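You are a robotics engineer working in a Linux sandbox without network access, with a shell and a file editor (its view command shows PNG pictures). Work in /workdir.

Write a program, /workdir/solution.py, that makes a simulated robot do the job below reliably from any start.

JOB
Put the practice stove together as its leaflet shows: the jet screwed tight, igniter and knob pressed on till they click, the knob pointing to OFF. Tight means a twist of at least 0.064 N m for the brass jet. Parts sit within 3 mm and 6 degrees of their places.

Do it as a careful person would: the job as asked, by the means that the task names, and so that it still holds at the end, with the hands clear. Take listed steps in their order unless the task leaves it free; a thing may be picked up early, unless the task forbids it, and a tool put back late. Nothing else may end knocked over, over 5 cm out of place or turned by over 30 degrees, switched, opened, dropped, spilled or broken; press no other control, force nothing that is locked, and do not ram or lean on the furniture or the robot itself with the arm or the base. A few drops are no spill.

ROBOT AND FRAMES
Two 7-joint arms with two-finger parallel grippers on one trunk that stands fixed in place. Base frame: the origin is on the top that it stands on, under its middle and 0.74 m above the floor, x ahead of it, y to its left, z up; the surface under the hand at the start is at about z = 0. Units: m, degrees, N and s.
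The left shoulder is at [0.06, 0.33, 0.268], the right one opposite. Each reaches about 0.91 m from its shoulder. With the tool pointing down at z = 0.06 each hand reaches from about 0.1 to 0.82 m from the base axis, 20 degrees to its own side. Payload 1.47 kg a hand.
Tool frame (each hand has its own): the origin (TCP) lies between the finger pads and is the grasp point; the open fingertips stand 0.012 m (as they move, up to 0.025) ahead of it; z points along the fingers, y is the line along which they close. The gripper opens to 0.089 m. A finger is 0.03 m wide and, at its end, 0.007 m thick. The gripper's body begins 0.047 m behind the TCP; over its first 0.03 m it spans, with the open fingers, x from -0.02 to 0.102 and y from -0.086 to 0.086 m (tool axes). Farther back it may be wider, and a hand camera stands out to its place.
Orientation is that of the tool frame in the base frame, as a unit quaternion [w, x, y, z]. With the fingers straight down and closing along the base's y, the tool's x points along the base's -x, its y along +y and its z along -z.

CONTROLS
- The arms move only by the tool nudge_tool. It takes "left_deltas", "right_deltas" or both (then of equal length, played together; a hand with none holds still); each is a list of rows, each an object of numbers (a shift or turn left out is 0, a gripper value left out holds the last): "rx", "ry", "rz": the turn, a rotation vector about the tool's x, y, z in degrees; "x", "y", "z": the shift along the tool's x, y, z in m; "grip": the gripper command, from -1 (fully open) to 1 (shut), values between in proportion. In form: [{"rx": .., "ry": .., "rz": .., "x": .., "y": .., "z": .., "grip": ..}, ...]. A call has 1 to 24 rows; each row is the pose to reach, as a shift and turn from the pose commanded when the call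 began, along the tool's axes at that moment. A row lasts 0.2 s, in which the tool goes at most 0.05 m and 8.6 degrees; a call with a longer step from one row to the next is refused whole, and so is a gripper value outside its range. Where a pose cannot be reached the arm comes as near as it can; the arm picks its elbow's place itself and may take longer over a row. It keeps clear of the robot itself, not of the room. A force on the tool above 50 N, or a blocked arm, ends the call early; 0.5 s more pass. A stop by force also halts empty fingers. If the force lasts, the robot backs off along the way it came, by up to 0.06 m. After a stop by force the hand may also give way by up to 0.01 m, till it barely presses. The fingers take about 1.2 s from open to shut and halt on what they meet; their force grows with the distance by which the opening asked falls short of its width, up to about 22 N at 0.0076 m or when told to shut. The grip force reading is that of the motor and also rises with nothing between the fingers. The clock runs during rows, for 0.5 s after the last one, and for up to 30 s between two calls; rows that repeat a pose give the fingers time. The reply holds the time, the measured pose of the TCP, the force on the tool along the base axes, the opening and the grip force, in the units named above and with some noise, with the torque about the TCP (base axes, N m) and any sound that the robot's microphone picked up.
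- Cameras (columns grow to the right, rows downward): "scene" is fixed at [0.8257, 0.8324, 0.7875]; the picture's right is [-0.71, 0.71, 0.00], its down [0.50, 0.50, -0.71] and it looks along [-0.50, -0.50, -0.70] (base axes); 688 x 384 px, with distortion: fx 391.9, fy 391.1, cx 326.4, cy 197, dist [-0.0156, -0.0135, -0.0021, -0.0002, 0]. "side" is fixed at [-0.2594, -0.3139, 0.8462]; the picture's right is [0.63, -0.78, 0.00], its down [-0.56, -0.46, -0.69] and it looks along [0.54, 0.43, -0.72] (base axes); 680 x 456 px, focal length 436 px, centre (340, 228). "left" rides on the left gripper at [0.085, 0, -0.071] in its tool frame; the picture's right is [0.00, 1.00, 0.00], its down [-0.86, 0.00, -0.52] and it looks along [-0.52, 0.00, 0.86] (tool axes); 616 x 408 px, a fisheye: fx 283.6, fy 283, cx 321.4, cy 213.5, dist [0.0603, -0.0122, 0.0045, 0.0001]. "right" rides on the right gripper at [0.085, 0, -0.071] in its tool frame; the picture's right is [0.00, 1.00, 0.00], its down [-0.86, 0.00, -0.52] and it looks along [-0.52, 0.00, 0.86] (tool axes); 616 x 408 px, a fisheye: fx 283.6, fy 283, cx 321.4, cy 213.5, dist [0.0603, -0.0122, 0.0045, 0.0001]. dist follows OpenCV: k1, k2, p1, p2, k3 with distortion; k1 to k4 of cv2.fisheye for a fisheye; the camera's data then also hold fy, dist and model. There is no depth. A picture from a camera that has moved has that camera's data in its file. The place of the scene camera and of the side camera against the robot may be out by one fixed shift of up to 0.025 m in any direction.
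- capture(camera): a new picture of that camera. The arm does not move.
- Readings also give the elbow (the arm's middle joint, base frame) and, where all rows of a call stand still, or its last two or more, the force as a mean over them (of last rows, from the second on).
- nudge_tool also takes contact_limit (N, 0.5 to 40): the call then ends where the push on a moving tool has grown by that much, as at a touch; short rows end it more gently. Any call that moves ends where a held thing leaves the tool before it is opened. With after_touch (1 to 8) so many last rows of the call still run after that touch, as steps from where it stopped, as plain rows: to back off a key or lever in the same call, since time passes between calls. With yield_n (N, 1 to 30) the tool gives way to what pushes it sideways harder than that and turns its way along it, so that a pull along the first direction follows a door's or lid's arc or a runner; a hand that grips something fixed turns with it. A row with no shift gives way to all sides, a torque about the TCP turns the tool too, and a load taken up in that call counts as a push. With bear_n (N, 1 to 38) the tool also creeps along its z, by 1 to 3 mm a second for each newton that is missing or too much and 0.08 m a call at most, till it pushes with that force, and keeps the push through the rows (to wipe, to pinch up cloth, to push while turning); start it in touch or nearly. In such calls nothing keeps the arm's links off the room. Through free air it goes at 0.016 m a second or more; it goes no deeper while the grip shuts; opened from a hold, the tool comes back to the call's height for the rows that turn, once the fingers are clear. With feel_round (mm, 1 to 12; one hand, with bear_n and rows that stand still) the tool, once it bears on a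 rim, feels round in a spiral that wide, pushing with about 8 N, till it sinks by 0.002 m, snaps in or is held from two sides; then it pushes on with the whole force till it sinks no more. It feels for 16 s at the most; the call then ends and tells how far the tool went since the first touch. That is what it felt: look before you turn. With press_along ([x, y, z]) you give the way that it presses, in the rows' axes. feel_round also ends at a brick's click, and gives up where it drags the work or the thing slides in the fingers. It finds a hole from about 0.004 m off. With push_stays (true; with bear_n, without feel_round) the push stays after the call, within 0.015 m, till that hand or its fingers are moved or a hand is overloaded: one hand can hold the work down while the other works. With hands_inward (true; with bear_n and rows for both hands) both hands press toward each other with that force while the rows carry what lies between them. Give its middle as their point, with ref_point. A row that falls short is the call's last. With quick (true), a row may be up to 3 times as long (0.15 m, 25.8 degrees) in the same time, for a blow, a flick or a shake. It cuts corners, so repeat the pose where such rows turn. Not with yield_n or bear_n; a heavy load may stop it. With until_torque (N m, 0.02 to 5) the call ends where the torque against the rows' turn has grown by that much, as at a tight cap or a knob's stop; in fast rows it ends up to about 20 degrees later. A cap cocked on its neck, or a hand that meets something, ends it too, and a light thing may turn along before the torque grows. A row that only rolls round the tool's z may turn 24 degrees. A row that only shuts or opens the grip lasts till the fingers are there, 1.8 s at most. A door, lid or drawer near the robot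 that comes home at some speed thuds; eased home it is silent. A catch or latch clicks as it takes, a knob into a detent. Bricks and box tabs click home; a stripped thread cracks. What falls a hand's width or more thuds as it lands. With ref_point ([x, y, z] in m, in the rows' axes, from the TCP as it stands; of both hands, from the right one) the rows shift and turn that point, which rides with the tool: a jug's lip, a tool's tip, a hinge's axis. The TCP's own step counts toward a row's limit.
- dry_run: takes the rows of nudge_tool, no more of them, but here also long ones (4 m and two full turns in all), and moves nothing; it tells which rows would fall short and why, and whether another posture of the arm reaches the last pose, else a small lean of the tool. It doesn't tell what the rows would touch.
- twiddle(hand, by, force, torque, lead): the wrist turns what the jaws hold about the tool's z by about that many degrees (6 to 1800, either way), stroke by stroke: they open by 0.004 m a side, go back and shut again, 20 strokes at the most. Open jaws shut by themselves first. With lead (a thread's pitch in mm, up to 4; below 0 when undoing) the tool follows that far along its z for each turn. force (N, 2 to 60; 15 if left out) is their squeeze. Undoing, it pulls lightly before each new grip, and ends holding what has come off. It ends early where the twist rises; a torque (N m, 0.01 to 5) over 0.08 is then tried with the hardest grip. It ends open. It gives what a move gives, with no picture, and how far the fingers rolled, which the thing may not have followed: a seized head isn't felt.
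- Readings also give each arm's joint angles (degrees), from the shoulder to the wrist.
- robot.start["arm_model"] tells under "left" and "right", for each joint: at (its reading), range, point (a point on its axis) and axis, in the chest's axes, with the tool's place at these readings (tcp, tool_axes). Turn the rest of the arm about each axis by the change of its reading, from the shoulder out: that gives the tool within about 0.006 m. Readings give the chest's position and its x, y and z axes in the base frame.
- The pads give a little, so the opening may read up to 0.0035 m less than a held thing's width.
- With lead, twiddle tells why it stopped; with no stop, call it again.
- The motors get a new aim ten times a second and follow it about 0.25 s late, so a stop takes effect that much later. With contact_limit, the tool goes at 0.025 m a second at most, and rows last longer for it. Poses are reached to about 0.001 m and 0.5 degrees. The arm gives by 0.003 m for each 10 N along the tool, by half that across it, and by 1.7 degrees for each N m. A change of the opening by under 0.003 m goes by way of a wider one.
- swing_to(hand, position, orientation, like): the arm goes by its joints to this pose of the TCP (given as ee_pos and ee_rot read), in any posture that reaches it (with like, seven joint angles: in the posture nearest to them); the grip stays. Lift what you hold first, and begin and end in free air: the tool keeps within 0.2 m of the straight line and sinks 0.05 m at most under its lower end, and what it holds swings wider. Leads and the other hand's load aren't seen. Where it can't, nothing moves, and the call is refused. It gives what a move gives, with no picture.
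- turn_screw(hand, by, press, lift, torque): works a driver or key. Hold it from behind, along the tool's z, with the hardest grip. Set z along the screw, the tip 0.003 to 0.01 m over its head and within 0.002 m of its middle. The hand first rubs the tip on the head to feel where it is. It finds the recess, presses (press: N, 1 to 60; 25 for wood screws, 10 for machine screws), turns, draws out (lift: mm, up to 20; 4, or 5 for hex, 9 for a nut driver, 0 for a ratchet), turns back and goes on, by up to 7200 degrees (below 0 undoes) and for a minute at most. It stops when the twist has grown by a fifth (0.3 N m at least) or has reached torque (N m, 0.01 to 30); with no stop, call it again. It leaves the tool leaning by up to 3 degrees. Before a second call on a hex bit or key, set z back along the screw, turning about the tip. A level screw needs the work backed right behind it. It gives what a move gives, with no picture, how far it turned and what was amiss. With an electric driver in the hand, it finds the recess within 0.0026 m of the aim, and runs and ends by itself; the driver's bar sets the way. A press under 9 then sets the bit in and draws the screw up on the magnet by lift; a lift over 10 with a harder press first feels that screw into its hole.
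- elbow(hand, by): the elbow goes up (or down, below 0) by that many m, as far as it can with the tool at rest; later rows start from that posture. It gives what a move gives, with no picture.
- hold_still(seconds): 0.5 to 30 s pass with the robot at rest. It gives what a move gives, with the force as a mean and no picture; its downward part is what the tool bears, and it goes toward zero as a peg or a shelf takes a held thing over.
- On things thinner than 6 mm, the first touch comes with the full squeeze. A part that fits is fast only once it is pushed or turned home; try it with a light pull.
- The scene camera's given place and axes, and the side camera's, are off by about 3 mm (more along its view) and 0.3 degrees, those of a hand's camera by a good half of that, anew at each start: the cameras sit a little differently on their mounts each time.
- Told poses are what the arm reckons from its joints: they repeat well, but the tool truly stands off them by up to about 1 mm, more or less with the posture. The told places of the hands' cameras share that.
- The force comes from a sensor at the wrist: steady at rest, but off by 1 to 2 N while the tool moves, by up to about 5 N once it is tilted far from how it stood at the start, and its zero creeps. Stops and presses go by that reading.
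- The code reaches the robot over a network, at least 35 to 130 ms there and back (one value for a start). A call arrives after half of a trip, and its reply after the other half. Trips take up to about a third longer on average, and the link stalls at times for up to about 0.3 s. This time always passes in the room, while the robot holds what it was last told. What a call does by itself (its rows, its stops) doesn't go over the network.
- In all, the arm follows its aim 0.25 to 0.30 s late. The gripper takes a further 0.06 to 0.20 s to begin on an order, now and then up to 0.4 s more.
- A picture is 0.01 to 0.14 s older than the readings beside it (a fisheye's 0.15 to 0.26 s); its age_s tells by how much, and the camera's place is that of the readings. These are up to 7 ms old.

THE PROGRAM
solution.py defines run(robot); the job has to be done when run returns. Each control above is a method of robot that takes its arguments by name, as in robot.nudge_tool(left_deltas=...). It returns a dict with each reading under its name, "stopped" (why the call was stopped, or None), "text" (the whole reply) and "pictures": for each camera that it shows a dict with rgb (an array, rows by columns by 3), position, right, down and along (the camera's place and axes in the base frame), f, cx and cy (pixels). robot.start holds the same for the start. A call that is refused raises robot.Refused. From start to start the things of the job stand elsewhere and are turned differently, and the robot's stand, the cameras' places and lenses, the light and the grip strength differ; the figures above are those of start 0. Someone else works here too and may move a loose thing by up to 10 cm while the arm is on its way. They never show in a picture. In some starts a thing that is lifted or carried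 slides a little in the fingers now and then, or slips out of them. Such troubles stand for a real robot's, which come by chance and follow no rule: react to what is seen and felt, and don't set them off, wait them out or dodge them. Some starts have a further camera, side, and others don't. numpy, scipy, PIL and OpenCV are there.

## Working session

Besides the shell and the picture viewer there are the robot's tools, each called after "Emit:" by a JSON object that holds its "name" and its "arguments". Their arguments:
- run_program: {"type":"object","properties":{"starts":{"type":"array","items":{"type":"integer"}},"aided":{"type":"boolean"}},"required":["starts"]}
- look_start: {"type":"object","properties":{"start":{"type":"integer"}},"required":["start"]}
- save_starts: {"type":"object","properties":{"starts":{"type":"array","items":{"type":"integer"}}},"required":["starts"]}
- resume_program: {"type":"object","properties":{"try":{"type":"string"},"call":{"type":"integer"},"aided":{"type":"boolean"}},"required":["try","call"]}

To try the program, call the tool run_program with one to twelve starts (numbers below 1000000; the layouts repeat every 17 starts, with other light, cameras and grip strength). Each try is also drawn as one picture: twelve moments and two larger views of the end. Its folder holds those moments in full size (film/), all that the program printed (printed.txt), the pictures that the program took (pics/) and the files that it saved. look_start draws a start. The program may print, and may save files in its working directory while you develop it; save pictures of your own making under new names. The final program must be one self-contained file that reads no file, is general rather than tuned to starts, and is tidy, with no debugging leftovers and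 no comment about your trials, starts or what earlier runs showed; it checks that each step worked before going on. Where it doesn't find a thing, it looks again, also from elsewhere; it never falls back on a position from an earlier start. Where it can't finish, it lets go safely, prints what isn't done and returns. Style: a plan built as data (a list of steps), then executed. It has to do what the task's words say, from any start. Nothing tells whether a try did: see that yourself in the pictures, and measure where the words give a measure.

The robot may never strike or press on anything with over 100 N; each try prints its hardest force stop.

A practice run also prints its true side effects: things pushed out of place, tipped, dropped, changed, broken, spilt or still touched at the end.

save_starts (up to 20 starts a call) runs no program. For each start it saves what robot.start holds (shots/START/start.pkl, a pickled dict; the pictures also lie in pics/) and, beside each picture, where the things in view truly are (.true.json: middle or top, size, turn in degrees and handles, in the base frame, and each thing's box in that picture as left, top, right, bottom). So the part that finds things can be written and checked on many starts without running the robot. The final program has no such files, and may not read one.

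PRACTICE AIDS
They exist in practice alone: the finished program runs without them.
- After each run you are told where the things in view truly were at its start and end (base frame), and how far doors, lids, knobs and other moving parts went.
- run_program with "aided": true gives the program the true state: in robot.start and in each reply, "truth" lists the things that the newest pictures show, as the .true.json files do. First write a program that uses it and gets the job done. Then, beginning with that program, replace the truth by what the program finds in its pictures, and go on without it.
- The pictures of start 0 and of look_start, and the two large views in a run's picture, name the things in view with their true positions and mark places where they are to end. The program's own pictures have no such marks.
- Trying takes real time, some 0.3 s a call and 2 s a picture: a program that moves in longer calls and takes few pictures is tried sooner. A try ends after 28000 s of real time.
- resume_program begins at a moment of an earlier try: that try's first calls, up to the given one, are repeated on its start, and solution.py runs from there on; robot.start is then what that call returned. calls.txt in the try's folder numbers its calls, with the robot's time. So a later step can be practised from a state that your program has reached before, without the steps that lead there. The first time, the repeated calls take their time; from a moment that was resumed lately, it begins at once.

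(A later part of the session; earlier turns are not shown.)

View /workdir/v/sv3.png

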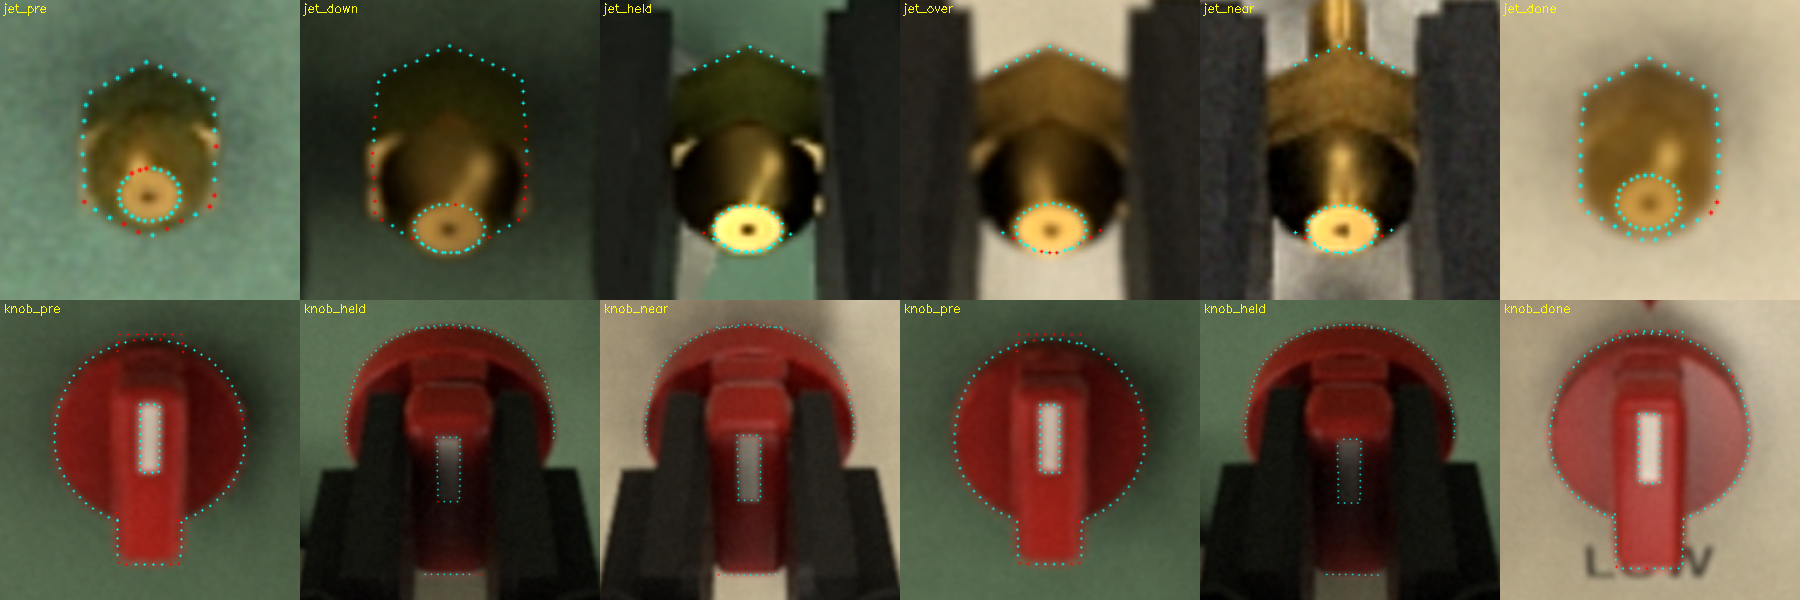

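```bash
cd /workdir; ls; ls src dev; wc -l src/*.py; cat src/00_head.py src/10_geometry.py src/20_kinematics.py
```

```text
dev
pics
runs
shots
solution.py
src
start0
v
dev:
base0.py
build.sh
c1.py
cam.py
camL.pkl
dims.py
kin0.py
m1.py
meas.py
off.py
p1.py
p2.py
p3.py
p4.py
s1.py
s2.py
show_parts.py
t1.py
t2.py
t3.py
t4.py
t5.py
x_asm.py
x_common.py
x_parts.py
x_rings.py
x_survey.py
x_t.py

src:
00_head.py
10_geometry.py
20_kinematics.py
30_camera.py
40_motion.py
50_things.py
   10 src/00_head.py
   70 src/10_geometry.py
  148 src/20_kinematics.py
  248 src/30_camera.py
  238 src/40_motion.py
   49 src/50_things.py
  763 total
import itertools
from dataclasses import dataclass, field, replace

import cv2
import numpy as np
from numpy.linalg import inv, norm
from scipy import ndimage
from scipy.sparse.csgraph import dijkstra
from scipy.spatial.transform import Rotation

# ---------------------------------------------------------------- geometry

UP = np.array([0.0, 0.0, 1.0])
TOOL_DOWN = np.diag([-1.0, 1.0, -1.0])


def spin(vector):
    """Rotation matrix of a rotation vector in degrees."""
    return Rotation.from_rotvec(vector, degrees=True).as_matrix()


def unspin(matrix):
    return Rotation.from_matrix(matrix).as_rotvec(degrees=True)


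def frame(position=(0, 0, 0), rotation=np.eye(3)):
    pose = np.eye(4)
    pose[:3, :3], pose[:3, 3] = rotation, position
    return pose


def upright(x=0.0, y=0.0, z=0.0, yaw=0.0):
    return frame((x, y, z), spin((0, 0, yaw)))


def tool_pose(position, yaw, pitch=0.0, roll=0.0):
    """Fingers down; at yaw 0 the camera sits toward -x, and a pitch of 31 makes it look straight down."""
    return frame(position, spin((0, 0, yaw)) @ TOOL_DOWN @ spin((0, pitch, 0)) @ spin((roll, 0, 0)))


def moved(pose, shift):
    """The pose shifted along the axes that it is given in."""
    return frame(pose[:3, 3] + shift, pose[:3, :3])


def apply(pose, points):
    return np.asarray(points, float) @ pose[:3, :3].T + pose[:3, 3]


def yaw_of(pose):
    return np.degrees(np.arctan2(pose[1, 0], pose[0, 0]))


def tilt_of(pose):
    return np.degrees(np.arccos(np.clip(pose[2, 2], -1, 1)))


def wrap(angle):
    return (angle + 180.0) % 360.0 - 180.0


def apart(a, b):
    """Level distance between two poses."""
    return norm(a[:2, 3] - b[:2, 3])


def circle(radius, z, x=0.0, y=0.0, count=36):
    angle = np.linspace(0, 2 * np.pi, count, endpoint=False)
    return np.c_[x + radius * np.cos(angle), y + radius * np.sin(angle), np.full(count, z)]


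def lathe(*profile, x=0.0, y=0.0, count=36):
    """Corners of a round body with these (radius, height) pairs."""
    return np.vstack([circle(radius, z, x, y, count) for radius, z in profile])


def box(xs, ys, zs):
    return np.array(list(itertools.product(xs, ys, zs)), float)


# ---------------------------------------------------------------- the arms' shape and reach

FULL_OPENING = 0.089
FINGER_HALF_WIDTH = 0.015

# Balls round the right arm as it stands straight up: link, x, y, z from the shoulder, radius. The left mirrors it.
ARM_BALLS = np.array([
    (0, 0, 0, -0.27, 0.064), (0, -0.06, 0, -0.24, 0.035), (0, 0, 0, -0.22, 0.05), (0, 0, 0, -0.19, 0.05),
    (0, 0, 0, -0.16, 0.05), (0, 0, 0, -0.13, 0.05), (1, 0, 0, -0.1, 0.05), (1, 0, 0, -0.07, 0.05),
    (1, 0, 0, -0.035, 0.052), (1, 0, 0, 0, 0.054), (2, 0, 0.06, 0, 0.058), (2, 0, 0.065, 0.06, 0.052),
    (2, 0, 0.055, 0.11, 0.055), (2, 0, 0, 0.12, 0.05), (2, 0, 0, 0.175, 0.05), (3, 0.015, -0.01, 0.235, 0.056),
    (3, 0.0525, 0.005, 0.293, 0.056), (4, 0.0525, -0.055, 0.293, 0.055), (4, 0.01, -0.055, 0.345, 0.055),
    (4, -0.025, -0.02, 0.39, 0.056), (4, -0.025, 0, 0.44, 0.046), (5, -0.025, -0.005, 0.49, 0.045),
    (5, -0.025, -0.05, 0.535, 0.04), (5, -0.025, -0.06, 0.585, 0.038), (5, -0.025, -0.05, 0.635, 0.042),
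    (6, -0.03, 0, 0.635, 0.046), (6, -0.07, 0, 0.64, 0.046), (6, -0.101, 0, 0.625, 0.044),
    (6, -0.101, 0, 0.67, 0.044)])
# Balls round the gripper's body and its camera: x, y, z in the tool frame, radius.
HAND_BALLS = np.array([
    (0, 0, -0.175, 0.045), (0, -0.012, -0.135, 0.042), (0, 0.012, -0.135, 0.042), (0, -0.02, -0.1, 0.037),
    (0, 0.02, -0.1, 0.037), (-0.04, 0, -0.1, 0.027), (0.055, 0, -0.113, 0.012), (0.093, 0, -0.084, 0.024),
    *((x, y, -0.062, 0.017) for x in (-0.013, 0.013) for y in (-0.038, -0.013, 0.013, 0.038))])


def fingertip(opening):
    """How far the fingertips stand ahead of the TCP; they swing on 55 mm links."""
    return 0.0253 - 1.05 * (0.055 - np.sqrt(0.055 ** 2 - (opening / 2 - 0.01) ** 2))


def hand_balls(opening):
    tip, side = fingertip(opening), opening / 2
    knuckle = np.array([np.interp(opening, (0, 0.045, 0.089), values)
                        for values in ((0.044, 0.064, 0.078), (-0.042, -0.049, -0.067))])
    root = np.array([side + 0.009, tip - 0.05])
    finger = [(x, side + 0.004, tip - 0.009, 0.005) for x in (-0.011, 0, 0.011)]
    finger += [(x, side + 0.006, tip - back, 0.008) for x in (-0.008, 0.008) for back in (0.02, 0.034)]
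    finger += [(0, *(root + share * (knuckle - root)), 0.012) for share in (0, 0.5, 1)]
    return np.vstack([HAND_BALLS, finger, np.array(finger) * (1, -1, 1, 1)])


@dataclass
class Solid:
    """A box, or an upright cylinder, that the arms keep clear of."""
    pose: np.ndarray
    half: tuple
    round: bool = False

    @staticmethod
    def block(pose, xs, ys, zs):
        low, high = np.array([xs, ys, zs]).T
        return Solid(pose @ frame((low + high) / 2), (high - low) / 2)

    @staticmethod
    def drum(pose, radius, height):
        return Solid(pose @ upright(z=height / 2), (radius, radius, height / 2), True)

    def distance(self, points):
        local = np.abs((points - self.pose[:3, 3]) @ self.pose[:3, :3])
        if self.round:
            local = np.stack([np.hypot(local[..., 0], local[..., 1]), local[..., 2]], -1)
        gap = local - self.half[-local.shape[-1]:]
        return norm(np.maximum(gap, 0), axis=-1) + np.minimum(gap.max(-1), 0)


TABLE = Solid.block(upright(), (-2, 2), (-2, 2), (-1, 0))
TRUNK = [Solid.drum(upright(), 0.054, 0.09), Solid.block(upright(), (-0.12, 0.045), (-0.035, 0.035), (0.05, 0.16)),
         Solid.drum(upright(-0.085), 0.06, 0.9)]


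class Chain:
    """Kinematics of one arm, for many postures at once. Angles are the joints' readings."""

    def __init__(self, start, name):
        model = start["arm_model"][name]
        chest = frame(start["chest position"], np.array(start["chest axes"]).T)
        self.limits = np.array(model["range"], float)
        self.points = apply(chest, model["point"])
        self.axes = np.array(model["axis"]) @ chest[:3, :3].T
        self.axes /= norm(self.axes, axis=1, keepdims=True)
        self.tcp = chest @ frame(model["tcp"], Rotation.from_matrix(np.array(model["tool_axes"]).T).as_matrix())
        straight = self.links(-np.array([model["at"]]))[0]
        self.points = np.array([apply(link, point) for link, point in zip(straight, self.points)])
        self.axes = np.array([link[:3, :3] @ axis for link, axis in zip(straight, self.axes)])
        self.tcp = straight[-1] @ self.tcp
        self.shoulder = self.points[0]
        self.sense = np.sign(self.axes[0, 2])

    def links(self, postures):
        """How each of the eight links has moved from the straight posture."""
        links = np.tile(np.eye(4), (len(postures), 8, 1, 1))
        for joint, (point, axis) in enumerate(zip(self.points, self.axes)):
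            angle = np.radians(postures[:, joint])[:, None, None]
            cross = np.cross(np.eye(3), axis)
            step = links[:, joint + 1]
            step[:, :3, :3] += np.sin(angle) * cross + (1 - np.cos(angle)) * (cross @ cross)
            step[:, :3, 3] = point - step[:, :3, :3] @ point
            links[:, joint + 1] = links[:, joint] @ step
        return links

    def pose(self, posture):
        return self.links(np.array([posture]))[0, -1] @ self.tcp

    def solve(self, poses, seeds, rounds=30):
        """Postures near the seeds, with the third joint kept, and which of them reach their poses."""
        postures, free = np.array(seeds, float), [0, 1, 3, 4, 5, 6]
        for _ in range(rounds):
            links = self.links(postures)
            tool = links[:, -1] @ self.tcp
            turn = Rotation.from_matrix(poses[:, :3, :3] @ tool[:, :3, :3].transpose(0, 2, 1)).as_rotvec()
            error = np.c_[poses[:, :3, 3] - tool[:, :3, 3], 0.25 * turn]
            links = links[:, free]
            axes = np.einsum("njab,jb->nja", links[..., :3, :3], self.axes[free])
            points = np.einsum("njab,jb->nja", links[..., :3, :3], self.points[free]) + links[..., :3, 3]
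            slope = np.concatenate([np.cross(axes, tool[:, None, :3, 3] - points), 0.25 * axes], axis=2)
            step = np.linalg.solve(slope @ slope.transpose(0, 2, 1) + 2e-4 * np.eye(6), slope @ error[..., None])
            step = np.degrees(step[..., 0])
            postures[:, free] += step * np.minimum(1, 25 / (np.abs(step).max(1, keepdims=True) + 1e-9))
        postures[:, ::2] = wrap(postures[:, ::2])
        return postures, (norm(error, axis=1) < 2e-4) & (self.play(postures) > 4) & (postures[:, 3] > 25)

    def play(self, postures):
        """Degrees to the nearest joint limit."""
        return np.minimum(postures - self.limits[:, 0], self.limits[:, 1] - postures).min(-1)

    def postures_for(self, poses, twists=(0, -25, 25, -55, 55), wrists=(0, 165, -165)):
        """Postures that reach the poses, and the index of the pose for each."""
        index, seeds = [], []
        for number, pose in enumerate(poses):
            offset = pose[:3, 3] - 0.25 * pose[:3, 2] - self.shoulder
            bearing = np.degrees(np.arctan2(offset[1], offset[0]))
            lean, bend = (np.interp(norm(offset[:2]), (0.15, 0.4, 0.7), ends) for ends in ((-45, -10, 50), (165, 135, 55)))
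            for twist, wrist in itertools.product(twists, wrists):
                roll = self.sense * (bearing - yaw_of(pose)) + wrist
                seeds.append((self.sense * bearing - twist, lean, twist, bend, wrist,
                              (180 - lean - bend) * np.cos(np.radians(wrist)), roll))
                index.append(number)
        postures, good = self.solve(np.array(poses)[index], seeds)
        return postures[good], np.array(index)[good]

    def balls(self, postures, tool_balls):
        """Centres (posture, ball, 3) and radii of the balls round the arm, then of those that ride with the tool."""
        link = np.r_[ARM_BALLS[:, 0].astype(int), np.full(len(tool_balls), 7)]
        centres = np.vstack([ARM_BALLS[:, 1:4] * (1, self.sense, 1) + self.shoulder,
                             apply(self.tcp, tool_balls[:, :3])])
        links = self.links(postures)[:, link]
        return (np.einsum("nkab,kb->nka", links[..., :3, :3], centres) + links[..., :3, 3],
                np.r_[ARM_BALLS[:, 4], tool_balls[:, 3]])
```

```bash
cd /workdir; cat src/30_camera.py src/40_motion.py
```

```text
# ---------------------------------------------------------------- pictures

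CAMERA_MOUNT = frame((0.085, 0, -0.071), np.array([[0, 1, 0], [-0.8555, 0, -0.5178], [-0.5178, 0, 0.8555]]).T)
TABLE_COLOUR = np.array([0.76, 1.0, 0.835])

# Which pixels may belong to a material, from their lightness and their shares of red and of blue against green.
COLOURS = {
    "table": lambda light, red, blue: (red < 0.88) & (blue > 0.66) & (blue < 0.97) & (light > 0.2),
    "brass": lambda light, red, blue: (blue < 0.62) & (red > 0.75) & (red < 1.7) & (light > 0.12),
    "wood": lambda light, red, blue: (red > 1.11) & (red < 1.7) & (blue > 0.5) & (blue < 0.85),
    "red": lambda light, red, blue: red > 1.5,
    "black": lambda light, red, blue: (red > 0.88) & (red < 1.2) & (blue > 0.8) & (light < 0.62) | (light < 0.2),
    "grey": lambda light, red, blue: (red > 0.88) & (red < 1.12) & (blue > 0.8) | (light < 0.2),
    "white": lambda light, red, blue: (red > 0.88) & (red < 1.12) & (blue > 0.8) & (light > 0.55),
}
# Weights of red, green and blue that make a thing stand out against what lies round it.
TONES = {"dark": (-0.33, -0.34, -0.33), "light": (0.33, 0.34, 0.33), "brass": (1.0, 0.0, -1.0),
         "red": (1.0, -1.0, 0.0), "not green": (1.5, -2.5, 1.0)}


def camera_aimed(target, distance, yaw, pitch):
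    """The tool pose whose camera looks at a point from this distance."""
    pose = tool_pose((0, 0, 0), yaw, pitch)
    return moved(pose, target - apply(pose @ CAMERA_MOUNT, (0, 0, distance)))


def finger_shape(opening):
    """Convex pieces that hold the two fingers, in the tool frame."""
    tip, side = fingertip(opening), opening / 2
    knuckle = np.interp(opening, (0, 0.045, 0.089), (0.044, 0.064, 0.078))
    pieces = [box((-0.015, 0.015), (side, side + 0.007), (tip - 0.05, tip)),
              box((-0.016, 0.016), (side + 0.002, side + 0.0135), (tip - 0.05, tip - 0.016)),
              np.vstack([box((-0.014, 0.014), (side + 0.003, side + 0.018), (tip - 0.06, tip - 0.04)),
                         box((-0.008, 0.012), (knuckle + 0.008,), (-0.075, -0.042))])]
    return pieces + [piece * (1, -1, 1) for piece in pieces]


class View:
    """One picture of a hand's fisheye camera, with its colours set against the table's."""

    def __init__(self, picture, arm):
        self.arm = arm
        axes = np.array([picture["right"], picture["down"], picture["along"]]).T
        self.told = frame(picture["position"], Rotation.from_matrix(axes).as_matrix())
        self.tool, self.opening = arm.pose, arm.opening
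        self.robot_balls = [each.chain.balls(each.posture[None], HAND_BALLS if each is not arm else NO_BALLS)
                            for each in arm.rig.arms]
        self.focal, self.centre = np.array([picture["f"], picture["fy"]]), np.array([picture["cx"], picture["cy"]])
        self.bend = np.array([picture["dist"][3], 0, picture["dist"][2], 0, picture["dist"][1], 0,
                              picture["dist"][0], 0, 1, 0])
        rgb = picture["rgb"].astype(np.float32)
        self.size = rgb.shape[:2]
        sample = rgb[::4, ::4].reshape(-1, 3)
        green = sample[(sample[:, 0] < 0.9 * sample[:, 1]) & (sample[:, 2] < 0.92 * sample[:, 1]) & (sample[:, 1] > 30)]
        if len(green) > 1500 or arm.balance is None:
            arm.balance = TABLE_COLOUR / np.median(green if len(green) else sample, axis=0)
        self.rgb = rgb * arm.balance.astype(np.float32)
        self.masks = {}

    @property
    def pose(self):
        return self.told @ self.arm.mount_error

    def pixels(self, points):
        """Where points of the camera's frame appear."""
        across = norm(points[..., :2], axis=-1, keepdims=True) + 1e-12
        angle = np.minimum(np.arctan2(across, points[..., 2:]), 1.7)
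        return self.centre + self.focal * points[..., :2] / across * np.polyval(self.bend, angle)

    def project(self, points):
        return self.pixels(apply(inv(self.pose), points))

    def rays(self, pixels):
        """Directions in the base frame."""
        flat = (pixels - self.centre) / self.focal
        radius = norm(flat, axis=-1, keepdims=True) + 1e-12
        angles = np.linspace(0, 1.7, 300)
        angle = np.interp(radius, np.polyval(self.bend, angles), angles)
        return np.concatenate([flat / radius * np.sin(angle), np.cos(angle)], -1) @ self.pose[:3, :3].T

    def at_height(self, pixels, height):
        rays, eye = self.rays(pixels), self.pose[:3, 3]
        return eye + rays * (height - eye[2]) / np.minimum(rays[..., 2:], -1e-3)

    def read(self, mask, pixels, outside=False):
        """The mask's values at these pixels."""
        column, row = np.rint(pixels[..., 0]).astype(int), np.rint(pixels[..., 1]).astype(int)
        inside = (column >= 0) & (row >= 0) & (column < self.size[1]) & (row < self.size[0])
        return np.where(inside, mask[row * inside, column * inside], outside)

    def colour(self, name):
        if name not in self.masks:
            red, green, blue = cv2.split(cv2.GaussianBlur(self.rgb, (0, 0), 0.8) + 0.01)
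            self.masks[name] = COLOURS[name](green, red / green, blue / green)
        return self.masks[name]

    def outline(self, points, spacing):
        """Even samples round a convex body given in the camera's frame, as weights of its corners."""
        ahead = (points / norm(points, axis=1, keepdims=True)).mean(0)
        across = np.cross(ahead, (0, 1, 0.01))
        flat = points @ np.c_[across, np.cross(ahead, across)] / np.maximum(points @ ahead, 1e-4)[:, None]
        first = cv2.convexHull(flat.astype(np.float32), returnPoints=False)[:, 0]
        second = np.roll(first, -1)
        lengths = norm(self.pixels(points[second]) - self.pixels(points[first]), axis=1) + 1e-9
        ends = np.cumsum(lengths)
        along = np.linspace(0, ends[-1], max(24, int(ends[-1] / spacing)), endpoint=False)
        side = np.searchsorted(ends, along, side="right")
        return first[side], second[side], 1 - (ends[side] - along)[:, None] / lengths[side, None]

    def polygon(self, points, pose):
        points = apply(inv(self.pose) @ pose, points)
        first, second, share = self.outline(points, 2)
        return self.pixels(points[first] * (1 - share) + points[second] * share)

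    def fill(self, bodies, pose, grow=0):
        """The pixels that convex bodies cover."""
        mask = np.zeros(self.size, np.uint8)
        for body in bodies:
            cv2.fillPoly(mask, [np.rint(self.polygon(body, pose) * 8).astype(np.int32)], 1, shift=3)
        if grow:
            mask = cv2.dilate(mask, cv2.getStructuringElement(cv2.MORPH_ELLIPSE, (2 * grow + 1, 2 * grow + 1)))
        return mask.astype(bool)

    def blind(self):
        """The pixels that show the gripper or the lens's dark border."""
        if "blind" not in self.masks:
            row, column = np.indices(self.size)
            border = (np.hypot(column - self.centre[0], row - self.centre[1]) > 318) | (row > 378)
            self.masks["blind"] = border | self.fill(finger_shape(self.opening), self.tool,
                                                     2 if self.arm.calibrated else 8)
        return self.masks["blind"]

    def covered(self, solids, margin=0.003):
        """The pixels that are blind or show the robot or one of these solids."""
        row, column = np.indices(self.size)[:, 1::3, 1::3]
        rays, eye = self.rays(np.stack([column, row], -1)), self.pose[:3, 3]
        hit = np.zeros(row.shape, bool)
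        for solid in [*TRUNK, *solids]:
            start, way = apply(inv(solid.pose), eye), rays @ solid.pose[:3, :3] + 1e-12
            near, far = np.sort([(sign * (np.array(solid.half) + margin) - start) / way for sign in (-1, 1)], axis=0)
            hit |= np.maximum(near.max(-1), 0) < far.min(-1)
        for (centres,), radii in self.robot_balls:
            hit |= (rays @ (centres - eye).T > np.sqrt(np.maximum(norm(centres - eye, axis=1) ** 2 - radii ** 2, 0))).any(-1)
        return self.blind() | cv2.resize(hit.astype(np.uint8), self.size[::-1], interpolation=cv2.INTER_NEAREST).astype(bool)

    def edges(self, pixels, normals, tone, reach):
        """How far out along each normal the strongest edge lies, and its strength."""
        steps = np.arange(-reach - 1, reach + 1.01, 0.25)
        profile = 0
        for aside in (-0.7, 0, 0.7):
            spots = ((pixels + aside * normals[:, ::-1] * (1, -1))[:, None]
                     + steps[:, None] * normals[:, None]).astype(np.float32)
            profile = profile + cv2.remap(self.rgb, spots[..., 0], spots[..., 1], cv2.INTER_CUBIC) / 3
        slope = 4 * ndimage.gaussian_filter1d(profile, 2.5, axis=1, order=1, mode="nearest")[:, 3:-3]
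        slope = norm(slope, axis=2) / 1.7 if tone == "any" else -slope @ TONES[tone]
        before, peak, after = slope[:, :-2], slope[:, 1:-1], slope[:, 2:]
        best = (np.arange(len(slope)), np.where((peak >= before) & (peak >= after), peak, 0).argmax(1))
        before, peak, after = before[best], peak[best], after[best]
        offset = 0.125 * np.clip((before - after) / np.minimum(before - 2 * peak + after, -1e-9), -2, 2)
        return steps[4:-4][best[1]] + offset, peak * (peak >= before) * (peak >= after)


# ---------------------------------------------------------------- fitting shapes to pictures

@dataclass
class Piece:
    """A convex piece of a thing; its outline is an edge in the picture where no solid piece covers it."""
    points: np.ndarray
    tone: str = None
    solid: bool = True
    lowest: float = -1.0


@dataclass
class Fit:
    pose: np.ndarray
    support: float
    count: int


def nudged(change):
    return frame(change[:3], spin(change[3:6]))


def edge_samples(view, pieces, seen_as, hidden, reach):
    """Points on the pieces' outlines (in their own frame), with their normals and their edges in the picture."""
    pose = view.pose @ seen_as
    covers = [cv2.erode(view.fill([piece.points], pose).astype(np.uint8), None).astype(bool)
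              if piece.solid and len(pieces) > 1 else None for piece in pieces]
    found = []
    for piece in pieces:
        corners = apply(seen_as, piece.points)
        if piece.tone is None or corners[:, 2].min() < 0.01:
            continue
        first, second, share = view.outline(corners, 2.5)
        points = piece.points[first] * (1 - share) + piece.points[second] * share
        pixels = view.pixels(apply(seen_as, points))
        normals = view.pixels(apply(seen_as, points + 0.01 * (piece.points[second] - piece.points[first]))) - pixels
        normals = normals[:, ::-1] * (1, -1) / (norm(normals, axis=1, keepdims=True) + 1e-12)
        normals *= np.sign(((pixels - pixels.mean(0)) * normals).sum())
        keep = (points[:, 2] > piece.lowest) & ~view.read(hidden, pixels + 2 * normals, True)
        keep &= ~view.read(hidden, pixels - normals, True)
        for other, cover in zip(pieces, covers):
            if piece.solid and cover is not None and other is not piece:
                keep &= ~view.read(cover, pixels + 2 * normals)
        if keep.any():
            offset, strength = view.edges(pixels[keep], normals[keep], piece.tone, reach)
            found.append((points[keep], normals[keep], pixels[keep] + offset[:, None] * normals[keep], strength))
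    if not found:
        return np.zeros((0, 3)), np.zeros((0, 2)), np.zeros((0, 2)), np.zeros(0)
    return [np.concatenate(column) for column in zip(*found)]


def solve_outlines(views, pieces, seen_as, spread, reach, hidden=None):
    """The changes that lay the pieces' outlines on the pictures' edges, the share that fits, and their count.

    seen_as(changes) gives the thing's pose in each camera's frame; spread is how large each change is likely to be."""
    hidden = hidden or [view.blind() for view in views]
    spread, scaled = np.r_[spread, 0.3], np.zeros(len(spread) + 1)
    for reach in (*np.geomspace(reach, 2, 4), 2):
        samples = [edge_samples(view, pieces, pose, mask, reach)
                   for view, pose, mask in zip(views, seen_as(scaled * spread), hidden)]
        trust = np.clip(np.concatenate([sample[3] for sample in samples]) / 0.03 - 0.5, 0, 1)

        def misses(trial):
            return np.concatenate([((view.pixels(apply(pose, points)) - edge) * normals).sum(1) + trial[-1] * spread[-1]
                                   for view, pose, (points, normals, edge, _)
                                   in zip(views, seen_as(trial * spread), samples)])

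        miss = misses(scaled)
        slope = np.array([misses(scaled + 0.01 * unit) - miss for unit in np.eye(len(scaled))]).T / 0.01
        step = np.zeros(len(scaled))
        for width in np.geomspace(reach, 0.2 * reach, 10):
            weight = trust / (1 + ((miss + slope @ step) / width) ** 2)
            step = -np.linalg.solve(slope.T @ (slope * weight[:, None]) + np.eye(len(scaled)),
                                    slope.T @ (weight * miss) + scaled)
        scaled += step
    fitting = (np.abs(misses(scaled)) < 0.8) & (trust > 0.3)
    return (scaled * spread)[:-1], fitting.sum() / max(len(fitting), 1), len(fitting)


def fit(views, pieces, pose, spread, reach=5, hidden=None):
    """Refines a thing's pose. spread holds the likely shifts (m) and turns (degrees) along its own axes."""
    change, support, count = solve_outlines(
        views, pieces, lambda change: [inv(view.pose) @ pose @ nudged(change) for view in views], spread, reach, hidden)
    return Fit(pose @ nudged(change), support, count)


# ---------------------------------------------------------------- moving the arms

NO_BALLS = np.zeros((0, 4))
LOWER_ARM = np.flatnonzero(ARM_BALLS[:, 0] <= 2)
FIRST_MOVING = np.flatnonzero(ARM_BALLS[:, 0] >= 2)[0]
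FIRST_OUTER = np.flatnonzero(ARM_BALLS[:, 0] >= 5)[0]


class Trouble(Exception):
    """Something went wrong that another attempt may mend."""


class Dropped(Trouble):
    """The held part has left the fingers."""


class Rig:
    """The robot, its newest readings and the things that its arms must keep clear of."""

    def __init__(self, robot):
        self.robot = robot
        self.now = dict(robot.start)
        self.solids = {}
        self.arms = [Arm(self, "left"), Arm(self, "right")]

    def call(self, control, **arguments):
        reply = getattr(self.robot, control)(**arguments)
        self.now.update(reply)
        return reply

    def obstacles(self, without=()):
        return [solid for name, group in self.solids.items() if name not in without for solid in group]


class Arm:
    def __init__(self, rig, name):
        self.rig, self.name = rig, name
        self.chain = Chain(rig.robot.start, name)
        self.mount_error, self.calibrated, self.balance = np.eye(4), False, None
        self.load, self.held_width = NO_BALLS, None
        self.side = np.sign(self.chain.shoulder[1])
        self.rest = np.array([-35.0, -35, 0, 135, 0, 80, -90])

    def reading(self, name):
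        return np.array(self.rig.now[f"{self.name}_{name}"], float)

    @property
    def other(self):
        return next(arm for arm in self.rig.arms if arm is not self)

    @property
    def posture(self):
        return self.reading("joint angles")

    @property
    def opening(self):
        return float(np.clip(self.reading("opening"), 0, FULL_OPENING))

    @property
    def pose(self):
        return frame(self.reading("ee_pos"), Rotation.from_quat(np.roll(self.reading("ee_rot"), -1)).as_matrix())

    def tool_balls(self, opening=None, load=None):
        return np.vstack([hand_balls(self.opening if opening is None else opening),
                          self.load if load is None else load])

    def clearance(self, postures, tool_balls, obstacles, other_posture=None):
        """For each posture, the least gap to the obstacles and to the robot itself."""
        centres, radii = self.chain.balls(postures, tool_balls)
        others, other_radii = self.other.chain.balls(
            np.array([self.other.posture if other_posture is None else other_posture]), self.other.tool_balls())
        gaps = np.full(len(postures), np.inf)

        def between(first, first_radii, second, second_radii):
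            squares = ((first ** 2).sum(-1)[:, :, None] + (second ** 2).sum(-1)[:, None]
                       - 2 * first @ second.transpose(0, 2, 1))
            return (np.sqrt(np.maximum(squares, 0)) - first_radii[:, None] - second_radii).min((1, 2))

        moving, moving_radii = centres[:, FIRST_MOVING:], radii[FIRST_MOVING:]
        for solid in [TABLE, *TRUNK, *obstacles]:
            gap = solid.distance(moving) - moving_radii
            if solid is TABLE:
                gap = np.where(moving_radii < 0.009, gap + 0.03, gap)
            gaps = np.minimum(gaps, gap.min(1))
        gaps = np.minimum(gaps, between(moving, moving_radii, others, other_radii) - 0.005)
        return np.minimum(gaps, between(centres[:, FIRST_OUTER:], radii[FIRST_OUTER:],
                                        centres[:, LOWER_ARM], radii[LOWER_ARM]) - 0.005)

    def awkwardness(self, postures):
        """Plain postures, with the elbow up and no joint near its limit, cost least."""
        near_limit = np.maximum(0, 1 - self.chain.play(postures) / 8) + np.maximum(0, np.abs(postures[:, 6]) - 135) / 25
        return (np.abs(postures[:, 2]) / 80 + np.abs(postures[:, 4]) / 120 + near_limit
                + np.maximum(0, 55 - postures[:, 3]) / 30)

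    def options(self, poses, tool_balls, obstacles, back_off=0.0, wrist=None):
        """Clear postures for the poses, best first, as (cost, index of the pose, posture).

        With back_off, the way up from the pose must be clear as well; the posture is that of its upper end.
        With wrist, the sixth joint has to bend to that side."""
        postures, index = self.chain.postures_for(poses)
        if wrist is not None:
            keep = postures[:, 5] * wrist > 0
            postures, index = postures[keep], index[keep]
        gap, cost = np.full(len(index), np.inf), np.zeros(len(index))
        for rise in np.linspace(0, back_off, 1 + int(np.ceil(back_off / 0.04))):
            if not len(index):
                return []
            raised = np.array([moved(poses[number], rise * UP) for number in index])
            postures, good = self.chain.solve(raised, postures, rounds=6)
            gap = np.minimum(gap, self.clearance(postures, tool_balls, obstacles, self.other.rest))
            cost = np.maximum(cost, self.awkwardness(postures))
            good &= gap > 0.002
            postures, index, gap, cost = postures[good], index[good], gap[good], cost[good]
        cost += 2 * np.maximum(0, 1 - gap / 0.025) ** 2
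        return [(cost[number], index[number], postures[number]) for number in np.argsort(cost)]

    def detours(self, start, goal):
        """Postures worth passing through: over both ends, and round the shoulder at a safe height."""
        poses = [moved(self.chain.pose(end), rise * UP) for end in (start, goal) for rise in (0.05, 0.12, 0.22)]
        raised, good = self.chain.solve(np.array(poses), np.repeat([start, goal], 3, axis=0), rounds=12)
        ring = [(bearing, lean, 0, bend, 0, 180 - lean - bend, end[6]) if end[5] > 0 else
                (bearing, lean, 0, bend, 165 * np.sign(end[4]), lean + bend - 180, end[6])
                for bearing in np.linspace(start[0], goal[0], 3) for lean, bend in ((-45, 140), (-15, 110))
                for end in (start, goal)]
        return np.vstack([raised[good], ring])

    def route(self, goal):
        """The shortest clear way by the joints to a posture, as a list of postures; None if there is none."""
        start, balls, obstacles = self.posture, self.tool_balls(), self.rig.obstacles()
        nodes = np.vstack([start, goal, self.detours(start, goal)])
        room = self.clearance(nodes, balls, obstacles)
        room[2:] = np.inf
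        weights = (1, 1.5, 1, 1, 0.7, 0.7, 0.2)
        lengths = norm((nodes[:, None] - nodes) * weights, axis=2) + 8
        checked = set()
        while True:
            distance, before = dijkstra(lengths, indices=0, return_predecessors=True)
            if not np.isfinite(distance[1]):
                return None
            path = [1]
            while path[0] != 0:
                path.insert(0, before[path[0]])
            for a, b in set(zip(path, path[1:])) - checked:
                steps = np.linspace(nodes[a], nodes[b], 3 + int(np.abs(nodes[a] - nodes[b]).max() / 2.5))
                tcp = (self.chain.links(steps)[:, -1] @ self.chain.tcp)[:, :3, 3]
                needed = np.minimum.reduce([np.full(len(steps), 0.025),
                                            room[a] - 0.002 + 0.15 * norm(tcp - tcp[0], axis=1),
                                            room[b] - 0.002 + 0.15 * norm(tcp - tcp[-1], axis=1)])
                checked.add((a, b))
                if (self.clearance(steps, balls, obstacles) < needed).any():
                    lengths[a, b] = np.inf
            if np.isfinite(lengths[path[:-1], path[1:]]).all():
                return list(nodes[path[1:]])

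    def check(self, reply):
        if self.held_width is not None and ("left the tool" in (reply["stopped"] or "")
                                            or self.opening < min(0.5 * self.held_width, self.held_width - 0.001)):
            raise Dropped("the part slipped out of the fingers")
        return reply

    def travel(self, goal):
        """Goes to a posture through free air; False if no way is found."""
        if np.abs(self.posture - goal).max() < 1.5 and apart(self.pose, self.chain.pose(goal)) < 0.001:
            return True
        way = self.route(goal)
        if way is None:
            return False
        for node in way:
            start = self.posture
            shares = list(np.linspace(0, 1, 2 + int(np.abs(node - start)[:6].max() / 45))[1:])
            if start[5] * node[5] < 0:
                shares.append(start[5] / (start[5] - node[5]))
            for share in sorted(shares):
                posture = start + share * (node - start)
                pose = self.chain.pose(posture)
                try:
                    reply = self.rig.call("swing_to", hand=self.name, position=pose[:3, 3].tolist(),
                                          orientation=np.roll(Rotation.from_matrix(pose[:3, :3]).as_quat(), 1).tolist(),
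                                          like=posture.tolist())
                except self.rig.robot.Refused:
                    return False
                if self.check(reply)["stopped"]:
                    raise Trouble(f"the {self.name} arm was stopped on its way: {reply['stopped']}")
        return True

    def park(self):
        if np.abs(self.posture - self.rest).max() > 5 and not self.travel(self.rest):
            raise Trouble(f"the {self.name} arm finds no way to its rest")

    def go_to_any(self, poses, back_off=0.0):
        """Goes to the handiest of the poses; returns it, or None."""
        self.other.park()
        wrist = None if self.held_width is None else self.posture[5]
        options = self.options(poses, self.tool_balls(), self.rig.obstacles(), back_off, wrist)
        options.sort(key=lambda option: option[0] + np.abs(option[2] - self.posture).max() / 150)
        for _, number, posture in options[:8]:
            if self.travel(posture):
                return poses[number]
        return None

    def rows_to(self, pose, step):
        change = inv(self.pose) @ pose
        change = np.r_[change[:3, 3], unspin(change[:3, :3])]
        count = int(np.ceil(max(norm(change[:3]) / step, norm(change[3:]) / 8, 0.01)))
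        count = min(count, 24)
        return [dict(zip(("x", "y", "z", "rx", "ry", "rz"), (change * row / count).tolist()))
                for row in range(1, count + 1)]

    def nudge(self, rows, **how):
        return self.check(self.rig.call("nudge_tool", **{f"{self.name}_deltas": rows}, **how))

    def move(self, pose, step=0.02, **how):
        """Moves the tool in a straight line; True if it met something."""
        return bool(self.nudge(self.rows_to(pose, step), **how)["stopped"])

    def settle(self, pose):
        """Moves to a pose nearby as exactly as the arm can."""
        for _ in range(3):
            self.move(pose)
            miss = inv(self.pose) @ pose
            if norm(miss[:3, 3]) < 0.00025 and norm(unspin(miss[:3, :3])) < 0.3:
                return
        if norm(miss[:3, 3]) > 0.002:
            raise Trouble(f"the {self.name} arm does not reach its aim")

    def set_opening(self, opening):
        self.nudge([{"grip": float(np.clip(1 - 2 * opening / FULL_OPENING, -1, 1))}])

    def force(self):
        """Mean force on the tool at rest."""
        self.rig.call("hold_still", seconds=0.5)
        return self.reading("mean force")

    def look(self):
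        self.rig.call("hold_still", seconds=0.5)
        return View(self.rig.call("capture", camera=self.name)["pictures"][self.name], self)
```

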